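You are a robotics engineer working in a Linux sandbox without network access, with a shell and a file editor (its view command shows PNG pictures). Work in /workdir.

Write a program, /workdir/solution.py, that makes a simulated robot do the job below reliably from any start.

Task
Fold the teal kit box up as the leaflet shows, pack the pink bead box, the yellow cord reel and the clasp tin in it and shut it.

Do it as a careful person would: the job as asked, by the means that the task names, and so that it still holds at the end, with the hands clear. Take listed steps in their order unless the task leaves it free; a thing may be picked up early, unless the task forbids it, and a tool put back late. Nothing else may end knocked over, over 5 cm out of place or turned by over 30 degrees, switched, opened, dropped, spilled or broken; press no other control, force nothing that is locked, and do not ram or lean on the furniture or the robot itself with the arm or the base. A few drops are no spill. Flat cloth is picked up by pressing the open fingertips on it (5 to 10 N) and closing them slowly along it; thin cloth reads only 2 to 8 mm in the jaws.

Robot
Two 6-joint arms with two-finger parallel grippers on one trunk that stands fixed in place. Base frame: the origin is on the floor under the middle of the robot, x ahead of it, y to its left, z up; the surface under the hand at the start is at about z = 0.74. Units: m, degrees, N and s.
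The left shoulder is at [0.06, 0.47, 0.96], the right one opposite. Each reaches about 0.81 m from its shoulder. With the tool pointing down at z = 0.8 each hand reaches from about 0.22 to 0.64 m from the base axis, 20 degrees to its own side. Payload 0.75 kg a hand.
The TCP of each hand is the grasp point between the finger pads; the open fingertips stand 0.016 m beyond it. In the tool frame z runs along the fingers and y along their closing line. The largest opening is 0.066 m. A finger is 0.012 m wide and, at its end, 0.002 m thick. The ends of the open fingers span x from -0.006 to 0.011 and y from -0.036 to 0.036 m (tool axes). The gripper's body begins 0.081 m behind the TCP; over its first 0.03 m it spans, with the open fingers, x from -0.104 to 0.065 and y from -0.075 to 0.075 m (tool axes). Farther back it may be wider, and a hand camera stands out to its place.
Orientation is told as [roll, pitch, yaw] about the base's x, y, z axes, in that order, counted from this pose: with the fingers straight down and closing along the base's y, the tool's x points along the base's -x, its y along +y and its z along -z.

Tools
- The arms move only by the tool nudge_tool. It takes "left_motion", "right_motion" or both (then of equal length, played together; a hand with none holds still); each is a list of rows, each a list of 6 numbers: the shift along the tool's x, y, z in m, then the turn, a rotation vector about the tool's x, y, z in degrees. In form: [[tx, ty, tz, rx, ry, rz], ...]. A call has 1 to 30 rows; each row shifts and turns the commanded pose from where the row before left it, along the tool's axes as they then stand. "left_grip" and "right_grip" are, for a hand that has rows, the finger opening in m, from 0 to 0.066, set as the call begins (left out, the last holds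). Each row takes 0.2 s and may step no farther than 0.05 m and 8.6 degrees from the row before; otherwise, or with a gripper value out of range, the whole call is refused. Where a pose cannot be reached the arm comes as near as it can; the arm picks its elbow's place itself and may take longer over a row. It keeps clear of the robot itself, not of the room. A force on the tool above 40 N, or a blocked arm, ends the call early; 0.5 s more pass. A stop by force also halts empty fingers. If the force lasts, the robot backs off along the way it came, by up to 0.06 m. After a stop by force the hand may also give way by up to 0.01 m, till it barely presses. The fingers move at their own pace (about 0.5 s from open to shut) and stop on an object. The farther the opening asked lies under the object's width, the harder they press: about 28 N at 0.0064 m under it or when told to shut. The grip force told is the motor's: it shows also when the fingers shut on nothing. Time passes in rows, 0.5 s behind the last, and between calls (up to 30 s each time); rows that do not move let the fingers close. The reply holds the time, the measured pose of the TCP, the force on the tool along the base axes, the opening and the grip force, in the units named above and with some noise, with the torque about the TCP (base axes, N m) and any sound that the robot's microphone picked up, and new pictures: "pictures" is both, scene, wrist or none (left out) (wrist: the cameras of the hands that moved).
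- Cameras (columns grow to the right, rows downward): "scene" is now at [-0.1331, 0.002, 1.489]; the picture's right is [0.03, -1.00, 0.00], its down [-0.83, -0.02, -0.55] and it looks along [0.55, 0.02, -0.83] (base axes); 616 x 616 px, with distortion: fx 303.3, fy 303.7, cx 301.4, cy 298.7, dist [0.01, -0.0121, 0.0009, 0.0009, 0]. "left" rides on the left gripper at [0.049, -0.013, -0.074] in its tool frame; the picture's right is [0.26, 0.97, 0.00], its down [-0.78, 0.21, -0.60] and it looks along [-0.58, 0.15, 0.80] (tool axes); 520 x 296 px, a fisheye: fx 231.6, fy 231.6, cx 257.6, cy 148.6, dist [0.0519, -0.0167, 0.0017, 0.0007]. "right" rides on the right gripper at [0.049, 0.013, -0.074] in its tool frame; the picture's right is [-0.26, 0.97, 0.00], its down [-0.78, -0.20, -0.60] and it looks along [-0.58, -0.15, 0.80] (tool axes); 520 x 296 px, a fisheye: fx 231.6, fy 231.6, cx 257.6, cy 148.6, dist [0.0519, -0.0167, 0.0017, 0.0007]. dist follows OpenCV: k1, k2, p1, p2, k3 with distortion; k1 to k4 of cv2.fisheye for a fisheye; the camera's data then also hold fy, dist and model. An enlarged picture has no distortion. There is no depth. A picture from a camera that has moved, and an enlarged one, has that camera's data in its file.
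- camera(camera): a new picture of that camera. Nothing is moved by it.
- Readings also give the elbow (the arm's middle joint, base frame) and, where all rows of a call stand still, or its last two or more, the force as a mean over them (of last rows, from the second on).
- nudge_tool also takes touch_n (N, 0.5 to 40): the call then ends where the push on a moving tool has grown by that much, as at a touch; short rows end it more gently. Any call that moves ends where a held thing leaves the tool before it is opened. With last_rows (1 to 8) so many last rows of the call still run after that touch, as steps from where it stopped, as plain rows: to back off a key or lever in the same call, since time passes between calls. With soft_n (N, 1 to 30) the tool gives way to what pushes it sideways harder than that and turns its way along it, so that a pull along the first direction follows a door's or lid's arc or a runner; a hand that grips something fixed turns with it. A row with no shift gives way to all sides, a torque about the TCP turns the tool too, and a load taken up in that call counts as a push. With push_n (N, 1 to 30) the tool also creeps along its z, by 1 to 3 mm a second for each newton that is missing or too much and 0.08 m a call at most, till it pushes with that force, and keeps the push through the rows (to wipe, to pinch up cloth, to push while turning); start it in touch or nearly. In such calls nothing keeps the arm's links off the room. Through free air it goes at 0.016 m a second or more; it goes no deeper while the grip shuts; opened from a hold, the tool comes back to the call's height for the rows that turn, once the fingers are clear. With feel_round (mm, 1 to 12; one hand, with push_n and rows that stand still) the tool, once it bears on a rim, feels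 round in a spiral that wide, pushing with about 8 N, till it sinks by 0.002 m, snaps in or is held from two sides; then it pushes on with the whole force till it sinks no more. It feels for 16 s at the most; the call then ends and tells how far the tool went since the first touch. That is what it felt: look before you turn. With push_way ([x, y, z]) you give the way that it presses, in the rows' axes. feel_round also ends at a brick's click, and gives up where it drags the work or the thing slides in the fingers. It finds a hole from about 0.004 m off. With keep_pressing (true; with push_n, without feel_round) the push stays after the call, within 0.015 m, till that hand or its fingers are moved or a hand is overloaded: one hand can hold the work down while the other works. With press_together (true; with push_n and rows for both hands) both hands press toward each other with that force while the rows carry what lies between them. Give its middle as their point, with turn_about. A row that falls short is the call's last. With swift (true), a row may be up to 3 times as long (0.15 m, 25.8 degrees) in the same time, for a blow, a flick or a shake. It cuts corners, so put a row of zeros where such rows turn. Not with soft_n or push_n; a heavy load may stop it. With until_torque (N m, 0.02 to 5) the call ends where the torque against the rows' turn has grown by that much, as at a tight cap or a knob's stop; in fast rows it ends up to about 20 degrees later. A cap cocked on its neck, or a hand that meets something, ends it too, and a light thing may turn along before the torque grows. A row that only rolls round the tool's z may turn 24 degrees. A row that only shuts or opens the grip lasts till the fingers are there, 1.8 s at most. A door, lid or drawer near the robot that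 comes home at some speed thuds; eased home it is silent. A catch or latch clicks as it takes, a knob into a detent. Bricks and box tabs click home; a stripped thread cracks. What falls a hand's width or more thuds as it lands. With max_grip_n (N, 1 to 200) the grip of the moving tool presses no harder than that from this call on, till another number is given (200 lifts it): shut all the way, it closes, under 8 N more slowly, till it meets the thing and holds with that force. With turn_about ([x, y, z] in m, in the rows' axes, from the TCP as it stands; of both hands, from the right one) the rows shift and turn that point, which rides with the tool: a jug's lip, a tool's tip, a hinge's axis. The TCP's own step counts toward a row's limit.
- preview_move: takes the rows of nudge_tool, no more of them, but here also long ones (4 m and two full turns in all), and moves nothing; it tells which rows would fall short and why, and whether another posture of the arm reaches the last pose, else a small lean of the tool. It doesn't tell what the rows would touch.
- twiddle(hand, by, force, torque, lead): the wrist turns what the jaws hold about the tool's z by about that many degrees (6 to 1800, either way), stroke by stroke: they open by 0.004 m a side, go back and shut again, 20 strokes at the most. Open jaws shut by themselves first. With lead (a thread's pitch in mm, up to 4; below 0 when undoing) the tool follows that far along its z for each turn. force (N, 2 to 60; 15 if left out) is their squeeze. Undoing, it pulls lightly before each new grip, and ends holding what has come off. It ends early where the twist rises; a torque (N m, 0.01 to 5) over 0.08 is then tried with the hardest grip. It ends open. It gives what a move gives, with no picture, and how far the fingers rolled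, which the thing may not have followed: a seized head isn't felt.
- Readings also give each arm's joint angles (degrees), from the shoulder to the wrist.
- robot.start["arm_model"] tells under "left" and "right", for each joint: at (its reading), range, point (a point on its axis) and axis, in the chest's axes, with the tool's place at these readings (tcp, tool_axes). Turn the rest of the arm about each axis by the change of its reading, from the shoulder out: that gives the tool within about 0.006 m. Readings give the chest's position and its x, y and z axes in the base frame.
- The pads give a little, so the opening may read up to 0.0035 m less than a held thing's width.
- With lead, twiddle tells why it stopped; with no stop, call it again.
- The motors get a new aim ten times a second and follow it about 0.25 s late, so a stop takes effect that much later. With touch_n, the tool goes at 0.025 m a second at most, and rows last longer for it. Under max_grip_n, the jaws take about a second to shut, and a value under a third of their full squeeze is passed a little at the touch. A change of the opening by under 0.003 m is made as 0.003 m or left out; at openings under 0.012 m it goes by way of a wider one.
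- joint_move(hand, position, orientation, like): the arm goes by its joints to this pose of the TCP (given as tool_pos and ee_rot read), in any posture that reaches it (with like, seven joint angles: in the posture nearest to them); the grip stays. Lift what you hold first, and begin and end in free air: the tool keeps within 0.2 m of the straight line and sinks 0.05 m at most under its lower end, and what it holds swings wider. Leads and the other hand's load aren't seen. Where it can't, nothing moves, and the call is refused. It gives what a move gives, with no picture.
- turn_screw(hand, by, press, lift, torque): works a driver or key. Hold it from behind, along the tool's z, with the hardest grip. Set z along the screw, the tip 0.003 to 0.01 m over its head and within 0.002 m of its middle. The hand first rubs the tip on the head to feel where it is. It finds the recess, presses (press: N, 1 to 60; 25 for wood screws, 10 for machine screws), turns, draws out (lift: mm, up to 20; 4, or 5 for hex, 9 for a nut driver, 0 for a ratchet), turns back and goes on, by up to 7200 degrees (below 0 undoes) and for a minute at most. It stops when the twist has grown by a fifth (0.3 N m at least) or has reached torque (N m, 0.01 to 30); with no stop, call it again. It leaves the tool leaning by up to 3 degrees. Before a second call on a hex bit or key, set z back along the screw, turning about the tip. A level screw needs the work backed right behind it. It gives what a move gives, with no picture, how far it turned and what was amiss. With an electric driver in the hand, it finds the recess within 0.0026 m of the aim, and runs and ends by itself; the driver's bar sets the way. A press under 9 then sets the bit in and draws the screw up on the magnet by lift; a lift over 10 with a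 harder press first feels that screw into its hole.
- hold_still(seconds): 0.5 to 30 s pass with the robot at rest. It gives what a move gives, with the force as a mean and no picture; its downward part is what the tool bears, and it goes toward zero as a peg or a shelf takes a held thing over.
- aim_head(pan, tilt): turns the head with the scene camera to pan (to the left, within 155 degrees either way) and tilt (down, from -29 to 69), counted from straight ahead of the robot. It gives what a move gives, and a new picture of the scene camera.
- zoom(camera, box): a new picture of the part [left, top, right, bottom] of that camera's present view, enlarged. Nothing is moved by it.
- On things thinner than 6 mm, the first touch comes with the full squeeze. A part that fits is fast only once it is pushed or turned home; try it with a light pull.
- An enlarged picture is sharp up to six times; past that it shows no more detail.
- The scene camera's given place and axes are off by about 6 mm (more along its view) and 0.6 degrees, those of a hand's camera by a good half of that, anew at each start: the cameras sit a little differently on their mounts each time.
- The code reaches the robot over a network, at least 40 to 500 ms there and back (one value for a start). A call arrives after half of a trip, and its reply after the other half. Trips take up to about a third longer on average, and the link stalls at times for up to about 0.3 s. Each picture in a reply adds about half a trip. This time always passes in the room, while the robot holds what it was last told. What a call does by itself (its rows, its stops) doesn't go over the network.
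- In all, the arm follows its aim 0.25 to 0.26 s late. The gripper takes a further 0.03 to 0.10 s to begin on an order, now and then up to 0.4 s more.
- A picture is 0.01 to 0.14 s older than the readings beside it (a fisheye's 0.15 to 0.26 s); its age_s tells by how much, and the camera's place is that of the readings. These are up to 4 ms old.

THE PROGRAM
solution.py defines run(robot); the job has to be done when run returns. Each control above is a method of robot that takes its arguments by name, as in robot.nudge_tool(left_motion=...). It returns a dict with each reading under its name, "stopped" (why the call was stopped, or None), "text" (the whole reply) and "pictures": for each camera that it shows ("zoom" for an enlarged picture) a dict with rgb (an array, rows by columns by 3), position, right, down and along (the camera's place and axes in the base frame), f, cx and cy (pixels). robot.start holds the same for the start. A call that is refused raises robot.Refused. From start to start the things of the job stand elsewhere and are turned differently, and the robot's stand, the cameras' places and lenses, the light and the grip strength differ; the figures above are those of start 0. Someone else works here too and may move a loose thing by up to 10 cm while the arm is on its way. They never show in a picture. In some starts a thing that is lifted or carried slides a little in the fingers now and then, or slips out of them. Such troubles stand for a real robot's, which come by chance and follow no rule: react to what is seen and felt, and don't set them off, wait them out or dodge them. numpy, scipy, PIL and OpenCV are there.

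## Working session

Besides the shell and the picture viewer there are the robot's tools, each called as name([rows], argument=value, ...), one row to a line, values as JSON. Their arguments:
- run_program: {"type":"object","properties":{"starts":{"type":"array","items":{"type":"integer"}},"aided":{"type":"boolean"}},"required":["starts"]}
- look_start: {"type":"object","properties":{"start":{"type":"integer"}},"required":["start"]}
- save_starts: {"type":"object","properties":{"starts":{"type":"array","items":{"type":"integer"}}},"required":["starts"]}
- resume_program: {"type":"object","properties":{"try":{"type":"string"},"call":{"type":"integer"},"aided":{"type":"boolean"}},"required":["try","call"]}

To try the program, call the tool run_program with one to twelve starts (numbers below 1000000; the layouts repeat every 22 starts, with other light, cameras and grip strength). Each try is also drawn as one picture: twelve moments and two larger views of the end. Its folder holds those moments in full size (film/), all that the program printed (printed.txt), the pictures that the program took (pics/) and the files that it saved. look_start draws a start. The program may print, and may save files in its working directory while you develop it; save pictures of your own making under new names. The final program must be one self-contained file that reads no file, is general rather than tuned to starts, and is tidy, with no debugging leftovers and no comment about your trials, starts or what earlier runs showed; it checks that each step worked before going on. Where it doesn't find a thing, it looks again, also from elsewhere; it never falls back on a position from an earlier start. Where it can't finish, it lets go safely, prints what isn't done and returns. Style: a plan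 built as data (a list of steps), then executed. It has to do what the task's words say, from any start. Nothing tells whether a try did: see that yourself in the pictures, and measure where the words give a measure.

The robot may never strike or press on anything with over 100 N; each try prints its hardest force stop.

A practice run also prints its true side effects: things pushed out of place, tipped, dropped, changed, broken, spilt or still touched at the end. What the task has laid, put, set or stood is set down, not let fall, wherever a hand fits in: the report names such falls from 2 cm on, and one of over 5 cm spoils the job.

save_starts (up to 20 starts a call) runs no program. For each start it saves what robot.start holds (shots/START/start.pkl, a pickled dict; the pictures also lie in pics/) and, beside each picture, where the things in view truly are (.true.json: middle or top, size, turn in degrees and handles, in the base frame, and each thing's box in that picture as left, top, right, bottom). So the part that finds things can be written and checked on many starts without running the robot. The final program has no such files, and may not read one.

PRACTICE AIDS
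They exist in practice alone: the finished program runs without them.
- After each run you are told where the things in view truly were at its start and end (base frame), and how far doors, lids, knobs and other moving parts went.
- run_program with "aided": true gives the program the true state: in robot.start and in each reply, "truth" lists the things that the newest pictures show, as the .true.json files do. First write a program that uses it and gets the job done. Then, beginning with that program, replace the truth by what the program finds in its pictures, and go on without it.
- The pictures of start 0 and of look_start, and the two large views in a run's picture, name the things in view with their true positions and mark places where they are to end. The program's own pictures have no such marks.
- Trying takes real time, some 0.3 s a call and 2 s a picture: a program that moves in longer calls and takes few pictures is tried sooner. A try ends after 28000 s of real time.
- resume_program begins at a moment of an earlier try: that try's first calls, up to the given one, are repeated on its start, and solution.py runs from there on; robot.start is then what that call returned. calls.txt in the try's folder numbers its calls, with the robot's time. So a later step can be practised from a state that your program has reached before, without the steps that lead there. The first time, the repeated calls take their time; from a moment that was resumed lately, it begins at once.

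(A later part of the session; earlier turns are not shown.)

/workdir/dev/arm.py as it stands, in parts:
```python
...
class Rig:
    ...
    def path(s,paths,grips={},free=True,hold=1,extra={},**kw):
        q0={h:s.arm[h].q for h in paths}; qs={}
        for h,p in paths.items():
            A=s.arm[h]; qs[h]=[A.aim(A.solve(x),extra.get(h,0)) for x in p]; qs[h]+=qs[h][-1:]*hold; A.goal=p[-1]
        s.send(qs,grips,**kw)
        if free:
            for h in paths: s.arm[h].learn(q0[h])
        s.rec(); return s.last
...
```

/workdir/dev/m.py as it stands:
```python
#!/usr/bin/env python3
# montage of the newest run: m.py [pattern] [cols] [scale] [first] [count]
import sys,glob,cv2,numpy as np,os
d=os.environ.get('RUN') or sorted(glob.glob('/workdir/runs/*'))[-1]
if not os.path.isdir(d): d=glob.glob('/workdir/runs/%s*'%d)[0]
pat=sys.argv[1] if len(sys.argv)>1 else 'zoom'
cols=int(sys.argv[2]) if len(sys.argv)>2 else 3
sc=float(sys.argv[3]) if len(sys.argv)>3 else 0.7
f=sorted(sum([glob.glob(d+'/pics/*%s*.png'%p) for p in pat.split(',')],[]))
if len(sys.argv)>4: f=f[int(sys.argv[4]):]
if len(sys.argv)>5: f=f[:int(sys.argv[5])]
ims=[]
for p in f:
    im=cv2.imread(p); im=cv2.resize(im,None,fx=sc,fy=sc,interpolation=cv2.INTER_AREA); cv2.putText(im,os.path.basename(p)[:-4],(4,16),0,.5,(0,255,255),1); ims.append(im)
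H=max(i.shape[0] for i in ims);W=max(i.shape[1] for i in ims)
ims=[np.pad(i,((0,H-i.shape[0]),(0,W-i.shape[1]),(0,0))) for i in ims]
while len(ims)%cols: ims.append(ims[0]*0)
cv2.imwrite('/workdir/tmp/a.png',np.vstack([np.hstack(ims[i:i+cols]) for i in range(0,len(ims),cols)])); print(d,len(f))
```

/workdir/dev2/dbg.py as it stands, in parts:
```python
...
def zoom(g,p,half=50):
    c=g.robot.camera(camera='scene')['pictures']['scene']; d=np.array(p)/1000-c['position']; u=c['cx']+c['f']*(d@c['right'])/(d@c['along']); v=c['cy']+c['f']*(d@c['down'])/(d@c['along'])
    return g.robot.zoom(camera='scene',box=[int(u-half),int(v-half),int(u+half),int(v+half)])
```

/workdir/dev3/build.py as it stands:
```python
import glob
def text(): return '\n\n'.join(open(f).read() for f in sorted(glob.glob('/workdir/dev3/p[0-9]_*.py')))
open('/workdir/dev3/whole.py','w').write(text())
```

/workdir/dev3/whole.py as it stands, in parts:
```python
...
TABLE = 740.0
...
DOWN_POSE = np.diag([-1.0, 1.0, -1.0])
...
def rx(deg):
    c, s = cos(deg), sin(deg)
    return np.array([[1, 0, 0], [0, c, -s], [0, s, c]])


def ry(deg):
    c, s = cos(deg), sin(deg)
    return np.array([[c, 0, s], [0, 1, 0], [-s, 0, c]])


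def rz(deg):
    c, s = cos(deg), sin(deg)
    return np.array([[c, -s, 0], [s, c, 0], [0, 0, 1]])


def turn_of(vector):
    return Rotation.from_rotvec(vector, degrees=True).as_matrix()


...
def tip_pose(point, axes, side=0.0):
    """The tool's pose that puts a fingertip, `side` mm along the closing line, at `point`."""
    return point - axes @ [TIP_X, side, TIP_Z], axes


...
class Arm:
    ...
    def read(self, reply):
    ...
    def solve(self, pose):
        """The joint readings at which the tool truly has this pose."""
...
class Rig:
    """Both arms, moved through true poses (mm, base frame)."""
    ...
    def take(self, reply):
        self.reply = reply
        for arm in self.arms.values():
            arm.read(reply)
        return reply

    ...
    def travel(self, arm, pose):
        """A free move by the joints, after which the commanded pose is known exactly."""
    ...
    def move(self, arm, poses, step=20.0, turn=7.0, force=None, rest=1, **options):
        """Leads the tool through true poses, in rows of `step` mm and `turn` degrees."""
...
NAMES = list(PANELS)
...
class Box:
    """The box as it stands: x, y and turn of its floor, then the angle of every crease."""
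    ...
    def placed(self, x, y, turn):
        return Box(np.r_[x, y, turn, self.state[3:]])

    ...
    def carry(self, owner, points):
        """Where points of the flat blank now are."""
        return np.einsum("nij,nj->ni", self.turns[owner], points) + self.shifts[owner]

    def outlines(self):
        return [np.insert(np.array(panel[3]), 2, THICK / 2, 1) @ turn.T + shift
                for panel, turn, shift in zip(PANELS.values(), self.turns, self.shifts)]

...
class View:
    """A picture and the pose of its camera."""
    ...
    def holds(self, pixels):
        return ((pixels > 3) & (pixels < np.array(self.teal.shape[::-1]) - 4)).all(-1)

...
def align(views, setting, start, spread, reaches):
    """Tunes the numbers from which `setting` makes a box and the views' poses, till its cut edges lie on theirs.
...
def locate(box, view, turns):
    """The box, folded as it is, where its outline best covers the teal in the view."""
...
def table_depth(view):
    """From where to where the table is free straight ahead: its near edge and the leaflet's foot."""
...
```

```bash
cd /workdir && python3 -c "
import pickle,numpy as np; np.set_printoptions(precision=2,suppress=True,linewidth=200)
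print(pickle.load(open('tmp/c8.pkl','rb')))"; python3 tmp/cal2.py 2>&1 | cut -c1-260
cat > dev3/p4_job.py <<'E'
ABOVE = 125.0
LEAFLET_LEAN = 18.0
HAND_POINTS = np.array([[4, -33, 16], [4, 33, 16], [-40, -78, -74], [-40, 78, -74], [25, -78, -74], [25, 78, -74],
                        [65, 0, -72], [-105, -25, -99], [-105, 25, -99], [-105, 0, -144], [0, 0, -230]], float)


def corrected(pose, change):
    return pose[0] + pose[1] @ change[:3], pose[1] @ turn_of(change[3:])


class Eyes:
    """The cameras, their calibration, and what they last showed of the box."""

    def __init__(self, rig):
        self.rig, self.robot = rig, rig.robot
        self.wide = View(self.robot.aim_head(pan=0, tilt=54)["pictures"]["scene"])
        self.head = np.zeros(6)
        self.mounts = {}
        for arm in rig.arms.values():
            self.note_mount(arm, View(self.robot.start["pictures"][arm.name]))

    def note_mount(self, arm, view):
        place, axes = arm.told
        self.mounts[arm] = (view.pose[0] - place) @ axes, axes.T @ view.pose[1]

    def hand_camera(self, arm, q=None, cal=None):
        cal = arm.cal if cal is None else cal
        place, axes = arm.pose(q, cal)
        return corrected((place + axes @ self.mounts[arm][0], axes @ self.mounts[arm][1]), cal[6:12])

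    def scene(self, points, margin=8):
        """An enlarged picture from the head that takes in these points."""
        pixels, size = self.wide.pixels(np.array(points)), len(self.wide.teal)
        half = min(np.ptp(pixels, axis=0).max() / 2 + margin, size / 2)
        middle = np.clip((pixels.min(0) + pixels.max(0)) / 2, half, size - half)
        frame = [int(v) for v in np.r_[middle - half, middle + half]]
        view = View(self.rig.take(self.robot.zoom(camera="scene", box=frame))["pictures"]["zoom"])
        view.pose = corrected(view.pose, self.head)
        return view

    def table(self):
        return self.scene([[x, y, TABLE] for x in (260, 760) for y in (-600, 600)], 0)

    def wrist(self, arm):
        view = View(self.rig.take(self.robot.camera(camera=arm.name))["pictures"][arm.name])
        view.pose = self.hand_camera(arm)
        return view

    def calibrate(self, box, scene, shots):
        """Finds the errors of the arms and cameras from pictures (arm, joints, view) of the flat blank."""
        arms = list(self.rig.arms.values())

        def setting(numbers):
            cals = dict(zip(arms, numbers[9:].reshape(2, -1)))
            poses = [self.hand_camera(arm, q, cals[arm]) for arm, q, _ in shots]
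            return box.placed(*numbers[:3]), [corrected(scene.pose, numbers[3:9])] + poses

        per_arm = np.repeat([3.0, 3.0, 2.5, 0.3, 2.0, 0.4], 3)
        spread = np.r_[20, 20, 2, 6, 6, 10, 0.6, 0.6, 0.6, per_arm, per_arm]
        start = np.r_[box.state[:3], np.zeros(42)]
        numbers, _, fits = align([scene] + [shot[2] for shot in shots], setting, start, spread, (40, 25, 14, 7, 4, 2.5))
        self.head = numbers[3:9]
        for arm, cal in zip(arms, numbers[9:].reshape(2, -1)):
            arm.cal = cal
        return box.placed(*numbers[:3]), fits


class Job:
    def __init__(self, robot):
        self.rig = Rig(robot)
        self.eyes = Eyes(self.rig)
        self.left, self.right = self.rig.arms["left"], self.rig.arms["right"]
        self.box = Box(np.zeros(2 + len(NAMES)))
        self.near, self.foot = 0.0, 900.0

    def room(self, pose):
        """How far the hand at this pose keeps from the leaflet."""
        points = pose[0] + HAND_POINTS @ pose[1].T
        return (self.foot + (points[:, 2] - TABLE) * np.tan(np.radians(LEAFLET_LEAN)) - points[:, 0]).min()

    def park(self, arm):
        self.rig.travel(arm, (np.array([330.0, -470.0 * arm.sign, 1000.0]), DOWN_POSE))

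    def survey(self):
        for arm in (self.left, self.right):
            self.park(arm)
        view = self.eyes.table()
        self.near, self.foot = table_depth(view)
        rough = locate(self.box, view, range(0, 360, 8))
        view = self.eyes.scene(np.vstack(rough.outlines()))
        numbers, _, fits = align([view], lambda v: (rough.placed(*v), [view.pose]), rough.state[:3],
                                 np.array([20, 20, 5.0]), (20, 10, 5, 3))
        self.box = rough.placed(*numbers)
        return view

    def viewpoints(self, arm, count=12):
        """Joint angles, as unlike each other as can be, from which the hand's camera sees much of the blank."""
        edge = self.box.carry(Box.blank.owner, Box.blank.points)[::8]
        lens, choices = View(self.rig.robot.start["pictures"][arm.name]), []
        leans = [(0, 0), (32, 0), (-32, 0), (0, 32), (0, -32)]
        for x, y, (pitch, roll), spin in itertools.product((330, 390, 450), range(-60, 260, 60), leans, range(0, 360, 45)):
            pose = tip_pose(np.array([x, -y * arm.sign, TABLE + 95]), rx(roll) @ ry(pitch) @ rz(spin) @ DOWN_POSE)
            try:
                q = arm.solve(pose)
            except Trouble:
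                continue
            camera = self.eyes.hand_camera(arm, q)
            shown = lens.holds(lens.pixels(edge, camera)) & (np.linalg.norm(edge - camera[0], axis=1) < 330)
            easy = q[1] < 58 and q[2] > 30 and q[4] > 22 and abs(q[3]) < 100 and abs(q[5]) < 150
            if easy and shown.mean() > 0.4 and self.room(pose) > 70 and (pose[0] + HAND_POINTS @ pose[1].T)[:, 0].min() > 220:
                choices.append(q)
        choices = np.array(choices)
        weighed, picked = choices * [2, 2, 1.5, 1, 1.2, 0.6], [0]
        while len(picked) < min(count, len(choices)):
            picked.append(np.linalg.norm(weighed[:, None] - weighed[picked], axis=2).min(1).argmax())
        return sorted(choices[picked], key=lambda q: q[5])
E
sed -i '1i import itertools\n' dev3/p1_core.py; python3 dev3/build.py
cat > solution.py <<'E'
import sys,pickle; sys.path.insert(0,'/workdir/dev3')
from whole import *
def run(robot):
    J=Job(robot); D={'start':robot.start,'shots':[],'tips':[]}
    D['scene']=J.survey(); D['truth']=J.rig.reply['truth']; D['box']=J.box.state; D['table']=J.eyes.table(); D['truth2']=J.rig.reply['truth']
    for a in(J.left,J.right):
        Q=J.viewpoints(a,16)
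        for i,q in enumerate(Q):
            try: J.rig.travel(a,a.pose(q))
            except Exception as e: print(a.name,q.round(),e); continue
            v=J.eyes.wrist(a); D['shots'].append((a.name,a.q,v))
            if i==8:
                for w in(66,30,66):
                    J.rig.move(a,[a.pose(a.goal)]*3,grip=w)
                    r=robot.zoom(camera=a.name,box=[160,40,360,160]); D['tips'].append((a.name,r))
        J.park(a)
    pickle.dump(D,open('cal.pkl','wb'))
E
```

```text
{'left': array([-0.15,  0.09, -0.13, -0.53, -0.67, -0.19,  1.16,  2.54, -0.27, -0.  , -0.09, -0.04, -5.69, -2.64, -1.91,  0.04, -0.12,  0.01]), 'right': array([-0.67,  0.3 ,  0.08,  2.38, -0.3 ,  0.93,  0.38,  1.35, -3.21, -0.28, -0.51, -0.01,  0.55, -1.38,  0.16,  0.37, -0.09, -0.03])}
8 left 24 cam [ 48.32 -12.71 -74.17] lag range [-0.11 -1.81 -0.49 -0.8  -0.8  -0.54] [0.38 0.66 0.65 0.77 0.38 1.05]
  joint            [1.91 1.36 0.61 0.18 0.28 0.24]
  j+cam            [0.95 1.45 0.49 0.16 0.21 0.2 ] [ 0.41 -0.24  0.5  -0.55 -1.02 -0.4 ] [ 1.32  1.17  1.   -0.14 -0.15 -0.67]
  j+cam+base       [0.43 0.73 0.31 0.13 0.13 0.11]
  j+cam+flex       [0.89 1.32 0.39 0.22 0.16 0.2 ]
  j+cam+base+flex  [0.47 0.72 0.31 0.12 0.1  0.13] [-0.08 -0.34 -0.15 -0.55 -0.63 -0.59] [ 1.15  2.13 -0.71 -0.01 -0.07 -0.44] [-5.27 -3.07 -2.85  0.17  0.03  0.08] [-0.   -0.08 -0.15  0.13  0.14  0.94]
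  all              [0.5  0.76 0.3  0.11 0.1  0.11]
8 right 24 cam [ 48.66  12.61 -74.58] lag range [-0.34 -1.84 -0.8  -1.15 -1.17 -0.71] [0.39 0.61 1.69 0.74 0.37 1.04]
  joint            [1.94 1.27 0.74 0.31 0.67 0.24]
  j+cam            [0.93 0.6  0.46 0.12 0.23 0.1 ] [-0.83 -0.07  0.19  2.52 -0.25 -0.84] [ 0.02  2.47 -3.45 -0.37 -0.6   1.59]
  j+cam+base       [0.74 0.53 0.47 0.08 0.24 0.1 ]
  j+cam+flex       [0.91 0.58 0.44 0.12 0.2  0.11]
  j+cam+base+flex  [0.77 0.5  0.48 0.09 0.25 0.1 ] [-0.35  0.71  0.08  2.39 -0.34  0.03] [ 0.14  2.12 -2.89 -0.27 -0.55  0.89] [ 0.43 -1.56  0.92  0.56 -0.27 -0.35] [-0.    0.05  0.04 -0.18 -0.1   0.19]
  all              [0.79 0.43 0.46 0.09 0.26 0.09]
14 left 24 cam [ 49.21 -13.35 -74.21] lag range [-0.26 -2.15 -0.72 -0.4  -0.65 -1.3 ] [0.53 0.74 1.37 1.4  0.4  0.78]
  joint            [1.38 2.63 1.28 0.27 0.3  0.18]
  j+cam            [0.9  1.08 0.59 0.18 0.26 0.15] [-0.71  0.02 -0.22  0.6   1.28 -1.54] [-0.87  3.86  2.07 -0.15 -0.02  1.24]
  j+cam+base       [0.31 0.33 0.58 0.06 0.16 0.14]
  j+cam+flex       [0.84 0.94 0.42 0.24 0.26 0.19]
  j+cam+base+flex  [0.32 0.32 0.49 0.09 0.11 0.12] [-0.1  -1.43  0.8   0.48  1.21 -2.66] [-0.72  1.78  0.58 -0.32 -0.05 -0.3 ] [ 6.47  0.59 -3.17  0.23  0.52  0.1 ] [-0.   -0.2   0.18  0.27  0.17 -1.01]
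  all              [0.39 0.36 0.5  0.1  0.11 0.12]
14 right 24 cam [ 48.43  13.45 -75.17] lag range [-0.32 -2.06 -2.25 -1.37 -0.84 -0.36] [0.45 1.44 1.11 0.15 1.19 0.87]
  joint            [2.41 1.84 0.99 0.31 0.52 0.29]
  j+cam            [0.57 1.17 0.53 0.26 0.39 0.15] [ 2.21  0.31 -0.12 -4.82 -1.44 -2.44] [-1.5   0.17  5.48 -0.36 -0.28  1.28]
  j+cam+base       [1.1  0.84 0.5  0.17 0.2  0.1 ]
  j+cam+flex       [0.65 1.01 0.71 0.3  0.36 0.15]
  j+cam+base+flex  [1.07 0.68 0.62 0.18 0.22 0.11] [ 0.81  0.72 -0.78 -4.68 -1.07 -1.07] [-1.45 -1.64  3.52 -0.52 -0.19 -0.62] [-5.95  2.25 -2.62  0.02 -0.29  0.82] [-0.   -0.1   0.07 -0.08  0.2   1.33]
  all              [0.94 0.59 0.6  0.15 0.22 0.15]
```

run_program(starts=[8,1,19], aided=true)

```text
start 8: the program crashed; ended at 6 s after 4 calls; force stops 0; side effects: none; picture: runs/059_start8/film.png
truly, at the start (base frame, m): teal kit box middle [0.446, 0.062, 0.741], turned 180.0 degrees; pink bead box middle [0.488, 0.357, 0.75], turned -105.0 degrees; teal kit box inside top [0.446, 0.06, 0.743], turned 180.0 degrees; yellow cord reel middle [0.666, 0.228, 0.75], turned 134.0 degrees; clasp tin middle [0.611, -0.292, 0.749], turned 34.0 degrees; teal kit box right lid wing middle [0.344, -0.163, 0.741], turned to 0.0 degrees (shut 90.0, open 0.0); teal kit box right back ear middle [0.333, -0.051, 0.741], turned to 0.0 degrees (shut 90.0, open 0.0); teal kit box lid middle [0.446, -0.16, 0.741], turned to 0.0 degrees (shut 90.0, open 0.0); teal kit box back wall middle [0.446, -0.052, 0.741], turned to -0.0 degrees (shut 90.0, open 0.0); teal kit box right front ear middle [0.333, 0.174, 0.741], turned to -0.0 degrees (shut 90.0, open 0.0); teal kit box wall top middle [0.446, 0.205,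 0.741], turned to -0.0 degrees (shut 90.0, open 0.0); teal kit box inner wall middle [0.446, 0.234, 0.741], turned to -0.0 degrees (shut 90.0, open 0.0); teal kit box front wall middle [0.446, 0.175, 0.741], turned to -0.0 degrees (shut 90.0, open 0.0); teal kit box lid flap middle [0.446, -0.263, 0.741], turned to 0.0 degrees (shut 90.0, open 0.0); teal kit box right side middle [0.333, 0.062, 0.741], turned to -0.0 degrees (shut 90.0, open 0.0); teal kit box left lid wing middle [0.549, -0.163, 0.741], turned to 0.0 degrees (shut 90.0, open 0.0)
truly, at the end (base frame, m): teal kit box middle [0.446, 0.062, 0.741], turned 180.0 degrees; pink bead box middle [0.488, 0.357, 0.75], turned -105.0 degrees; teal kit box inside top [0.446, 0.06, 0.743], turned 180.0 degrees; yellow cord reel middle [0.666, 0.228, 0.75], turned 134.0 degrees; clasp tin middle [0.611, -0.292, 0.749], turned 34.0 degrees; teal kit box lid flap middle [0.446, -0.263, 0.741], turned to 0.0 degrees (shut 90.0, open 0.0); teal kit box inner wall middle [0.446, 0.234, 0.741], turned to -0.0 degrees (shut 90.0, open 0.0); teal kit box wall top middle [0.446, 0.205, 0.741], turned to -0.0 degrees (shut 90.0, open 0.0); teal kit box right front ear middle [0.333, 0.174, 0.741], turned to -0.0 degrees (shut 90.0, open 0.0); teal kit box right lid wing middle [0.344, -0.163, 0.741], turned to 0.0 degrees (shut 90.0, open 0.0); teal kit box front wall middle [0.446, 0.175, 0.741], turned to -0.0 degrees (shut 90.0, open 0.0); resin bangle middle [0.58, -0.78, 0.889], turned 0.0 degrees; teal kit box lid middle [0.446, -0.16, 0.741], turned to 0.0 degrees (shut 90.0, open 0.0)
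truly, parts that move: teal kit box right lid wing turns from 90 (shut) to 0 (open) degrees: 0 at the start, 0 to 0 on the way, 0 at the end; teal kit box right back ear turns from 90 (shut) to 0 (open) degrees: 0 at the start, 0 to 0 on the way, 0 at the end; teal kit box lid turns from 90 (shut) to 0 (open) degrees: 0 at the start, 0 to 0 on the way, 0 at the end; teal kit box back wall turns from 90 (shut) to 0 (open) degrees: -0 at the start, -0 to -0 on the way, -0 at the end; teal kit box right front ear turns from 90 (shut) to 0 (open) degrees: -0 at the start, -0 to -0 on the way, -0 at the end; teal kit box wall top turns from 90 (shut) to 0 (open) degrees: -0 at the start, -0 to -0 on the way, -0 at the end; teal kit box inner wall turns from 90 (shut) to 0 (open) degrees: -0 at the start, -0 to -0 on the way, -0 at the end; teal kit box front wall turns from 90 (shut) to 0 (open) degrees: -0 at the start, -0 to -0 on the way, -0 at the end
Traceback (most recent call last):
  File "solution.py", line 5, in run
    D['scene']=J.survey(); D['truth']=J.rig.reply['truth']; D['box']=J.box.state; D['table']=J.eyes.table(); D['truth2']=J.rig.reply['truth']
               ~~~~~~~~^^
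  File "/workdir/dev3/whole.py", line 662, in survey
    view = self.eyes.table()
  File "/workdir/dev3/whole.py", line 617, in table
    return self.scene([[x, y, TABLE] for x in (260, 760) for y in (-600, 600)], 0)
           ~~~~~~~~~~^^^^^^^^^^^^^^^^^^^^^^^^^^^^^^^^^^^^^^^^^^^^^^^^^^^^^^^^^^^^^
  File "/workdir/dev3/whole.py", line 612, in scene
    view = View(self.rig.take(self.robot.zoom(camera="scene", box=frame))["pictures"]["zoom"])
                ~~~~~~~~~~~~~^^^^^^^^^^^^^^^^^^^^^^^^^^^^^^^^^^^^^^^^^^^^
  File "/workdir/dev3/whole.py", line 189, in take
    arm.read(reply)
    ~~~~~~~~^^^^^^^
  File "/workdir/dev3/whole.py", line 127, in read
    self.told = (1000 * np.array(reply[self.name + "_tool_pos"]),
                                 ~~~~~^^^^^^^^^^^^^^^^^^^^^^^^^
KeyError: 'left_tool_pos'

start 1: the program crashed; ended at 4 s after 4 calls; force stops 0; side effects: none; picture: runs/059_start1/film.png
truly, at the start (base frame, m): teal kit box middle [0.351, -0.028, 0.741], turned -12.0 degrees; pink bead box middle [0.333, 0.405, 0.75], turned -164.0 degrees; teal kit box inside top [0.351, -0.026, 0.743], turned -12.0 degrees; yellow cord reel middle [0.632, 0.269, 0.75], turned -134.0 degrees; clasp tin middle [0.389, -0.368, 0.749], turned 93.0 degrees; teal kit box lid middle [0.395, 0.189, 0.741], turned to 0.0 degrees (shut 90.0, open 0.0); teal kit box lid flap middle [0.416, 0.29, 0.741], turned to 0.0 degrees (shut 90.0, open 0.0); teal kit box left lid wing middle [0.295, 0.213, 0.741], turned to 0.0 degrees (shut 90.0, open 0.0); teal kit box front wall middle [0.328, -0.139, 0.741], turned to -0.0 degrees (shut 90.0, open 0.0); teal kit box wall top middle [0.322, -0.168, 0.741], turned to -0.0 degrees (shut 90.0, open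 0.0); teal kit box right lid wing middle [0.496, 0.172, 0.741], turned to 0.0 degrees (shut 90.0, open 0.0); teal kit box inner wall middle [0.316, -0.197, 0.741], turned to -0.0 degrees (shut 90.0, open 0.0); teal kit box back wall middle [0.374, 0.083, 0.741], turned to -0.0 degrees (shut 90.0, open 0.0); teal kit box right front ear middle [0.439, -0.161, 0.741], turned to -0.0 degrees (shut 90.0, open 0.0); teal kit box left front ear middle [0.218, -0.116, 0.741], turned to -0.0 degrees (shut 90.0, open 0.0); teal kit box left back ear middle [0.263, 0.105, 0.741], turned to 0.0 degrees (shut 90.0, open 0.0)
truly, at the end (base frame, m): teal kit box middle [0.351, -0.028, 0.741], turned -12.0 degrees; pink bead box middle [0.333, 0.405, 0.75], turned -164.0 degrees; teal kit box inside top [0.351, -0.026, 0.743], turned -12.0 degrees; yellow cord reel middle [0.632, 0.269, 0.75], turned -134.0 degrees; clasp tin middle [0.389, -0.368, 0.749], turned 93.0 degrees; teal kit box lid flap middle [0.416, 0.29, 0.741], turned to 0.0 degrees (shut 90.0, open 0.0); resin bangle middle [0.48, -0.78, 0.889], turned 0.0 degrees; teal kit box left lid wing middle [0.295, 0.213, 0.741], turned to 0.0 degrees (shut 90.0, open 0.0); teal kit box inner wall middle [0.316, -0.197, 0.741], turned to -0.0 degrees (shut 90.0, open 0.0); teal kit box lid middle [0.395, 0.189, 0.741], turned to 0.0 degrees (shut 90.0, open 0.0); teal kit box wall top middle [0.322, -0.168, 0.741], turned to -0.0 degrees (shut 90.0, open 0.0); teal kit box right front ear middle [0.439, -0.161, 0.741], turned to -0.0 degrees (shut 90.0, open 0.0); teal kit box front wall middle [0.328, -0.139, 0.741], turned to -0.0 degrees (shut 90.0, open 0.0); teal kit box right lid wing middle [0.496, 0.172, 0.741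], turned to 0.0 degrees (shut 90.0, open 0.0)
truly, parts that move: teal kit box lid turns from 90 (shut) to 0 (open) degrees: 0 at the start, 0 to 0 on the way, 0 at the end; teal kit box lid flap turns from 90 (shut) to 0 (open) degrees: 0 at the start, 0 to 0 on the way, 0 at the end; teal kit box left lid wing turns from 90 (shut) to 0 (open) degrees: 0 at the start, 0 to 0 on the way, 0 at the end; teal kit box front wall turns from 90 (shut) to 0 (open) degrees: -0 at the start, -0 to -0 on the way, -0 at the end; teal kit box wall top turns from 90 (shut) to 0 (open) degrees: -0 at the start, -0 to -0 on the way, -0 at the end; teal kit box right lid wing turns from 90 (shut) to 0 (open) degrees: 0 at the start, 0 to 0 on the way, 0 at the end; teal kit box inner wall turns from 90 (shut) to 0 (open) degrees: -0 at the start, -0 to -0 on the way, -0 at the end; teal kit box back wall turns from 90 (shut) to 0 (open) degrees: -0 at the start, -0 to -0 on the way, -0 at the end
Traceback (most recent call last):
  File "solution.py", line 5, in run
    D['scene']=J.survey(); D['truth']=J.rig.reply['truth']; D['box']=J.box.state; D['table']=J.eyes.table(); D['truth2']=J.rig.reply['truth']
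               ~~~~~~~~^^
  File "/workdir/dev3/whole.py", line 662, in survey
    view = self.eyes.table()
  File "/workdir/dev3/whole.py", line 617, in table
    return self.scene([[x, y, TABLE] for x in (260, 760) for y in (-600, 600)], 0)
           ~~~~~~~~~~^^^^^^^^^^^^^^^^^^^^^^^^^^^^^^^^^^^^^^^^^^^^^^^^^^^^^^^^^^^^^
  File "/workdir/dev3/whole.py", line 612, in scene
    view = View(self.rig.take(self.robot.zoom(camera="scene", box=frame))["pictures"]["zoom"])
                ~~~~~~~~~~~~~^^^^^^^^^^^^^^^^^^^^^^^^^^^^^^^^^^^^^^^^^^^^
  File "/workdir/dev3/whole.py", line 189, in take
    arm.read(reply)
    ~~~~~~~~^^^^^^^
  File "/workdir/dev3/whole.py", line 127, in read
    self.told = (1000 * np.array(reply[self.name + "_tool_pos"]),
                                 ~~~~~^^^^^^^^^^^^^^^^^^^^^^^^^
KeyError: 'left_tool_pos'

start 19: the program crashed; ended at 5 s after 4 calls; force stops 0; side effects: none; picture: runs/059_start19/film.png
truly, at the start (base frame, m): teal kit box middle [0.316, 0.027, 0.741], turned 148.0 degrees; pink bead box middle [0.469, 0.272, 0.75], turned 26.0 degrees; teal kit box inside top [0.315, 0.025, 0.743], turned 148.0 degrees; yellow cord reel middle [0.544, 0.19, 0.75], turned 179.0 degrees; clasp tin middle [0.366, -0.345, 0.749], turned -89.0 degrees; teal kit box right front ear middle [0.279, 0.182, 0.741], turned to -0.0 degrees (shut 90.0, open 0.0); teal kit box front wall middle [0.375, 0.123, 0.741], turned to -0.0 degrees (shut 90.0, open 0.0); teal kit box wall top middle [0.391, 0.149, 0.741], turned to -0.0 degrees (shut 90.0, open 0.0); teal kit box inner wall middle [0.406, 0.174, 0.741], turned to -0.0 degrees (shut 90.0, open 0.0); teal kit box left back ear middle [0.353, -0.128, 0.741],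 turned to 0.0 degrees (shut 90.0, open 0.0); teal kit box right side middle [0.22, 0.086, 0.741], turned to 0.0 degrees (shut 90.0, open 0.0); teal kit box back wall middle [0.257, -0.07, 0.741], turned to -0.0 degrees (shut 90.0, open 0.0); teal kit box left lid wing middle [0.286, -0.218, 0.741], turned to 0.0 degrees (shut 90.0, open 0.0); teal kit box lid middle [0.2, -0.162, 0.741], turned to -0.0 degrees (shut 90.0, open 0.0); teal kit box left side middle [0.412, -0.032, 0.741], turned to -0.0 degrees (shut 90.0, open 0.0); teal kit box left front ear middle [0.471, 0.064, 0.741], turned to -0.0 degrees (shut 90.0, open 0.0)
truly, at the end (base frame, m): teal kit box middle [0.316, 0.027, 0.741], turned 148.0 degrees; pink bead box middle [0.469, 0.272, 0.75], turned 26.0 degrees; teal kit box inside top [0.315, 0.025, 0.743], turned 148.0 degrees; yellow cord reel middle [0.544, 0.19, 0.75], turned 179.0 degrees; clasp tin middle [0.366, -0.345, 0.749], turned -89.0 degrees; teal kit box left lid wing middle [0.286, -0.218, 0.741], turned to 0.0 degrees (shut 90.0, open 0.0); teal kit box lid flap middle [0.146, -0.25, 0.741], turned to 0.0 degrees (shut 90.0, open 0.0); teal kit box right front ear middle [0.279, 0.182, 0.741], turned to -0.0 degrees (shut 90.0, open 0.0); resin bangle middle [0.43, -0.83, 0.889], turned 0.0 degrees; teal kit box inner wall middle [0.406, 0.174, 0.741], turned to -0.0 degrees (shut 90.0, open 0.0); wooden rod middle [0.375, 0.83, 0.825], turned -90.0 degrees; teal kit box wall top middle [0.391, 0.149, 0.741], turned to -0.0 degrees (shut 90.0, open 0.0); teal kit box lid middle [0.2, -0.162, 0.741], turned to -0.0 degrees (shut 90.0, open 0.0); teal kit box left back ear middle [0.353, -0.128, 0.741], turned to 0.0 degrees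 (shut 90.0, open 0.0); teal kit box front wall middle [0.375, 0.123, 0.741], turned to -0.0 degrees (shut 90.0, open 0.0); wooden rod middle [0.375, 0.875, 0.825], turned -90.0 degrees
truly, parts that move: teal kit box right front ear turns from 90 (shut) to 0 (open) degrees: -0 at the start, -0 to -0 on the way, -0 at the end; teal kit box front wall turns from 90 (shut) to 0 (open) degrees: -0 at the start, -0 to -0 on the way, -0 at the end; teal kit box wall top turns from 90 (shut) to 0 (open) degrees: -0 at the start, -0 to -0 on the way, -0 at the end; teal kit box inner wall turns from 90 (shut) to 0 (open) degrees: -0 at the start, -0 to -0 on the way, -0 at the end; teal kit box left back ear turns from 90 (shut) to 0 (open) degrees: 0 at the start, 0 to 0 on the way, 0 at the end; teal kit box right side turns from 90 (shut) to 0 (open) degrees: 0 at the start, 0 to 0 on the way, 0 at the end; teal kit box back wall turns from 90 (shut) to 0 (open) degrees: -0 at the start, -0 to -0 on the way, -0 at the end; teal kit box left lid wing turns from 90 (shut) to 0 (open) degrees: 0 at the start, 0 to 0 on the way, 0 at the end
Traceback (most recent call last):
  File "solution.py", line 5, in run
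    D['scene']=J.survey(); D['truth']=J.rig.reply['truth']; D['box']=J.box.state; D['table']=J.eyes.table(); D['truth2']=J.rig.reply['truth']
               ~~~~~~~~^^
  File "/workdir/dev3/whole.py", line 662, in survey
    view = self.eyes.table()
  File "/workdir/dev3/whole.py", line 617, in table
    return self.scene([[x, y, TABLE] for x in (260, 760) for y in (-600, 600)], 0)
           ~~~~~~~~~~^^^^^^^^^^^^^^^^^^^^^^^^^^^^^^^^^^^^^^^^^^^^^^^^^^^^^^^^^^^^^
  File "/workdir/dev3/whole.py", line 612, in scene
    view = View(self.rig.take(self.robot.zoom(camera="scene", box=frame))["pictures"]["zoom"])
                ~~~~~~~~~~~~~^^^^^^^^^^^^^^^^^^^^^^^^^^^^^^^^^^^^^^^^^^^^
  File "/workdir/dev3/whole.py", line 189, in take
    arm.read(reply)
    ~~~~~~~~^^^^^^^
  File "/workdir/dev3/whole.py", line 127, in read
    self.told = (1000 * np.array(reply[self.name + "_tool_pos"]),
                                 ~~~~~^^^^^^^^^^^^^^^^^^^^^^^^^
KeyError: 'left_tool_pos'
```

```bash
cd /workdir && python3 - <<'E'
p='dev3/p4_job.py'; s=open(p).read()
s=s.replace('self.rig.take(self.robot.zoom(camera="scene", box=frame))','self.robot.zoom(camera="scene", box=frame)').replace('self.rig.take(self.robot.camera(camera=arm.name))','self.robot.camera(camera=arm.name)')
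s=s.replace('[3.0, 3.0, 2.5, 0.3, 2.0, 0.4]','[1.0, 2.5, 2.5, 0.3, 4.0, 0.4]')
open(p,'w').write(s)
E
python3 dev3/build.py; sed -i "s/; D\['truth'\]=J.rig.reply\['truth'\]//; s/; D\['truth2'\]=J.rig.reply\['truth'\]//; s/v=J.eyes.wrist(a);/v=J.eyes.wrist(a); D.setdefault('keys',list(robot.camera(camera=a.name))) if i==0 else 0;/" solution.py
cat > tmp/t3.py <<'E'
import sys,time,json,glob,pickle; sys.path.insert(0,'/workdir/dev3')
from whole import *
np.set_printoptions(precision=0,suppress=True,linewidth=200)
class R:
    def __init__(s,n): s.start=pickle.load(open(f'shots/{n}/start.pkl','rb'))
    def aim_head(s,**k): return s.start
for n,st,foot in((8,(446,62,0),674),(1,(351,-28,168),590),(19,(316,27,-32),518),(17,(412,-98,-5),640),(16,(452,176,-15),660)):
    J=Job(R(n)); J.box=J.box.placed(*st); J.foot=foot; t=time.time()
    for a in(J.left,J.right):
        Q=np.array(J.viewpoints(a,16)); print(n,a.name,len(Q),Q.min(0),Q.max(0),round(time.time()-t,1))
E
python3 tmp/t3.py
```

```text
8 left 16 [  25.   12.   48.  -48.   27. -146.] [ 68.  55. 126.  52. 103. 150.] 0.1
8 right 16 [  25.   17.   46.  -48.   27. -146.] [ 68.  56. 118.  49. 103. 150.] 0.3
1 left 16 [  28.   11.   50.  -53.   27. -146.] [ 68.  54. 127.  52. 102. 142.] 0.1
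1 right 16 [  20.   11.   47.  -53.   29. -150.] [ 68.  55. 127.  52. 103. 142.] 0.3
19 left 16 [  20.   11.   46.  -53.   29. -150.] [ 68.  54. 127.  52.  98. 149.] 0.1
19 right 16 [  47.   18.   46.  -39.   31. -146.] [ 68.  56. 109.  43. 103. 149.] 0.3
17 left 16 [  39.   25.   42.  -43.   38. -146.] [ 68.  55. 104.  40. 103. 125.] 0.1
17 right 16 [  16.    9.   42.  -54.   29. -141.] [ 68.  58. 131.  51. 108. 136.] 0.3
16 left 16 [  16.    9.   43.  -54.   28. -149.] [ 68.  57. 131.  51. 108. 141.] 0.1
16 right 16 [  39.   30.   41.  -40.   33. -146.] [ 68.  55.  96.  36. 102. 125.] 0.3
```

run_program(starts=[8], aided=true)

```text
start 8: the program ran to its end; ended at 125 s after 86 calls; force stops 0; side effects: none; picture: runs/060_start8/film.png
truly, at the start (base frame, m): teal kit box middle [0.446, 0.062, 0.741], turned 180.0 degrees; pink bead box middle [0.488, 0.357, 0.75], turned -105.0 degrees; teal kit box inside top [0.446, 0.06, 0.743], turned 180.0 degrees; yellow cord reel middle [0.666, 0.228, 0.75], turned 134.0 degrees; clasp tin middle [0.611, -0.292, 0.749], turned 34.0 degrees; teal kit box right lid wing middle [0.344, -0.163, 0.741], turned to 0.0 degrees (shut 90.0, open 0.0); teal kit box right back ear middle [0.333, -0.051, 0.741], turned to 0.0 degrees (shut 90.0, open 0.0); teal kit box lid middle [0.446, -0.16, 0.741], turned to 0.0 degrees (shut 90.0, open 0.0); teal kit box back wall middle [0.446, -0.052, 0.741], turned to -0.0 degrees (shut 90.0, open 0.0); teal kit box right front ear middle [0.333, 0.174, 0.741], turned to -0.0 degrees (shut 90.0, open 0.0); teal kit box wall top middle [0.446, 0.205, 0.741], turned to -0.0 degrees (shut 90.0, open 0.0); teal kit box inner wall middle [0.446, 0.234, 0.741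], turned to -0.0 degrees (shut 90.0, open 0.0); teal kit box front wall middle [0.446, 0.175, 0.741], turned to -0.0 degrees (shut 90.0, open 0.0); teal kit box lid flap middle [0.446, -0.263, 0.741], turned to 0.0 degrees (shut 90.0, open 0.0); teal kit box right side middle [0.333, 0.062, 0.741], turned to -0.0 degrees (shut 90.0, open 0.0); teal kit box left lid wing middle [0.549, -0.163, 0.741], turned to 0.0 degrees (shut 90.0, open 0.0)
truly, at the end (base frame, m): teal kit box middle [0.446, 0.062, 0.741], turned 180.0 degrees; pink bead box middle [0.488, 0.357, 0.75], turned -105.0 degrees; teal kit box inside top [0.446, 0.06, 0.743], turned 180.0 degrees; yellow cord reel middle [0.666, 0.228, 0.75], turned 134.0 degrees; clasp tin middle [0.611, -0.292, 0.749], turned 34.0 degrees; teal kit box lid flap middle [0.446, -0.263, 0.741], turned to 0.0 degrees (shut 90.0, open 0.0); teal kit box inner wall middle [0.446, 0.234, 0.741], turned to -0.0 degrees (shut 90.0, open 0.0); teal kit box wall top middle [0.446, 0.205, 0.741], turned to -0.0 degrees (shut 90.0, open 0.0); teal kit box right front ear middle [0.333, 0.174, 0.741], turned to -0.0 degrees (shut 90.0, open 0.0); teal kit box right lid wing middle [0.344, -0.163, 0.741], turned to 0.0 degrees (shut 90.0, open 0.0); teal kit box front wall middle [0.446, 0.175, 0.741], turned to -0.0 degrees (shut 90.0, open 0.0); resin bangle middle [0.58, -0.78, 0.889], turned 0.0 degrees; teal kit box lid middle [0.446, -0.16, 0.741], turned to 0.0 degrees (shut 90.0, open 0.0)
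truly, parts that move: teal kit box right lid wing turns from 90 (shut) to 0 (open) degrees: 0 at the start, 0 to 0 on the way, 0 at the end; teal kit box right back ear turns from 90 (shut) to 0 (open) degrees: 0 at the start, 0 to 0 on the way, 0 at the end; teal kit box lid turns from 90 (shut) to 0 (open) degrees: 0 at the start, 0 to 0 on the way, 0 at the end; teal kit box back wall turns from 90 (shut) to 0 (open) degrees: -0 at the start, -0 to -0 on the way, -0 at the end; teal kit box right front ear turns from 90 (shut) to 0 (open) degrees: -0 at the start, -0 to -0 on the way, -0 at the end; teal kit box wall top turns from 90 (shut) to 0 (open) degrees: -0 at the start, -0 to -0 on the way, -0 at the end; teal kit box inner wall turns from 90 (shut) to 0 (open) degrees: -0 at the start, -0 to -0 on the way, -0 at the end; teal kit box front wall turns from 90 (shut) to 0 (open) degrees: -0 at the start, -0 to -0 on the way, -0 at the end
```

```bash
cd /workdir && cat > tmp/t4.py <<'E'
import sys,time,json,glob,pickle; sys.path.insert(0,'/workdir/dev3')
from whole import *
np.set_printoptions(precision=2,suppress=True,linewidth=220)
class R:
    def __init__(s,st): s.start=st
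    def aim_head(s,**k): return s.start
for d in sys.argv[1:]:
    D=pickle.load(open(d+'/cal.pkl','rb')); J=Job(R(D['start'])); A=J.rig.arms; t=time.time()
    shots=[(A[n],q,v) for n,q,v in D['shots']]
    b,fits=J.eyes.calibrate(Box(D['box']),D['scene'],shots)
    T=[t for t in D['start']['truth'] if t['name']=='teal kit box'][0]
    print(d,D['keys'],'%.1fs'%(time.time()-t),D['box'][:3],b.state[:3],T['centre'],T['yaw']); print(fits); print(J.eyes.head)
    for a in A.values(): print(a.cal)
    # per-view residual pose
    for a in A.values():
        E=[]
        for arm,q,v in shots:
            if arm is not a: continue
            cam=J.eyes.hand_camera(a,q); x,sg,f=align([v],lambda x:(b,[corrected(cam,x)]),np.zeros(6),np.r_[3,3,3,.5,.5,.5],(5,3,2))
            tip=a.pose(q); tip=tip[0]+tip[1]@[4,0,16]; c2=corrected(cam,x); E.append(np.r_[c2[0]+c2[1]@((tip-cam[0])@cam[1])-tip,f])
        E=np.array(E); print(a.name,'tip rms',np.sqrt((E**2).mean(0)),'max',abs(E).max(0))
E
python3 tmp/t4.py runs/060_start8; cat runs/060_start8/printed.txt; python3 dev/m.py zoom 4 0.6 0 8
```

```text
runs/060_start8 ['stopped', 'text', 'taken', 'truth', 'pictures'] 2.7s [442.26  58.23   0.42] [446.67  62.71   0.02] [0.446, 0.062, 0.741] 180.0
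[0.84 0.55 0.54 0.55 0.74 0.63 0.79 0.79 0.71 0.56 0.61 0.79 0.7  0.69 0.59 0.45 0.83 0.69 0.71 0.68 0.72 0.65 0.47 0.8  0.52 0.76 0.71 0.52 0.7  0.75 0.74 0.62 0.73]
[-4.79 -4.02 17.19 -0.14 -0.19  0.52]
[ 0.07  0.3   0.01 -0.55 -0.87  0.07  2.34 -1.79  0.78 -0.11 -0.01 -0.05 -3.52  0.1   0.19 -0.05 -0.37 -0.01]
[-0.56  0.14  0.17  2.49 -0.35  1.05  1.42  0.17 -0.72 -0.38  0.29  0.21  0.28 -2.42 -0.12  0.35 -0.32 -0.09]
left tip rms [0.3  0.44 0.55 0.7 ] max [0.5  0.76 1.28 0.84]
right tip rms [0.66 0.66 0.37 0.74] max [1.29 1.29 0.68 0.86]
/workdir/runs/060_start8 8
```

View /workdir/tmp/a.png

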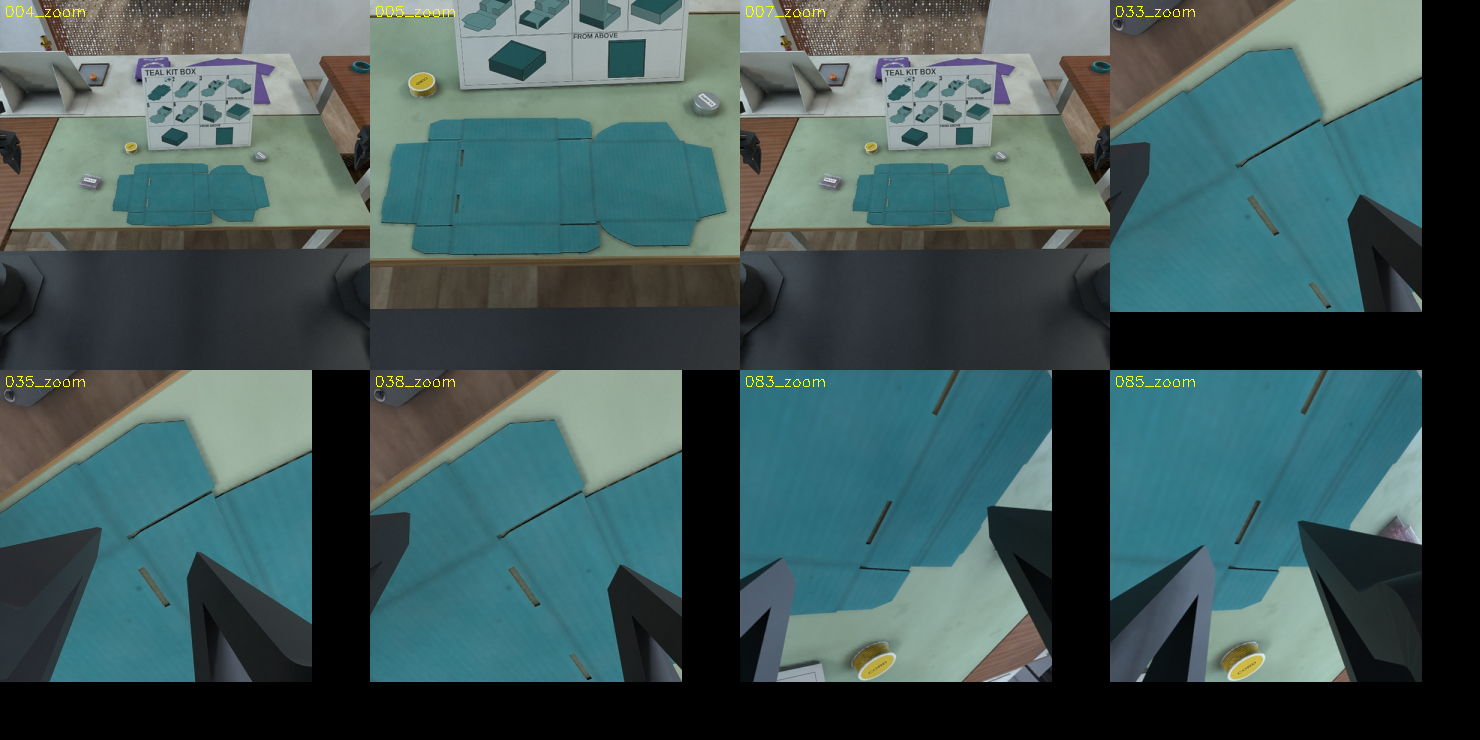

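```bash
cd /workdir && cat > tmp/t5.py <<'E'
import sys,time,json,glob,pickle; sys.path.insert(0,'/workdir/dev3')
from whole import *
np.set_printoptions(precision=2,suppress=True,linewidth=220)
class R:
    def __init__(s,st): s.start=st
    def aim_head(s,**k): return s.start
rows=[]
for d in sys.argv[1:]:
    D=pickle.load(open(d+'/cal.pkl','rb')); J=Job(R(D['start'])); A=J.rig.arms
    b,fits=J.eyes.calibrate(Box(D['box']),D['scene'],[(A[n],q,v) for n,q,v in D['shots']]); ims=[]
    for k in(1,4):
        n,r=D['tips'][k]; a=A[n]; v=View(r['pictures']['zoom']); cam=corrected(J.eyes.mounts[a],a.cal[6:12]); w=30
        im=cv2.resize(r['pictures']['zoom']['rgb'],None,fx=3,fy=3,interpolation=cv2.INTER_CUBIC)
        for s in(1,-1):
            P=v.pixels(np.array([[9,s*w/2,16],[-1.5,s*w/2,16]]),cam); 
            for p in P: cv2.circle(im,tuple(np.int32(p*3+1)),4,(255,0,0),1)
            c=np.int32(P.mean(0)*3); ims.append(np.pad(im,((200,200),(200,200),(0,0)))[c[1]+50:c[1]+400,c[0]+25:c[0]+375])
        print(v.focal,v.centre,np.linalg.norm(cam[0]-[4,0,16]))
    rows.append(np.hstack(ims))
cv2.imwrite('tmp/a.png',np.vstack(rows)[...,::-1])
E
python3 tmp/t5.py runs/060_start8
```

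```text
[530.6 530.6] [252.7 387.6] 100.12380316162562
[530.6 530.6] [252.7 387.6] 102.87604828924901
```

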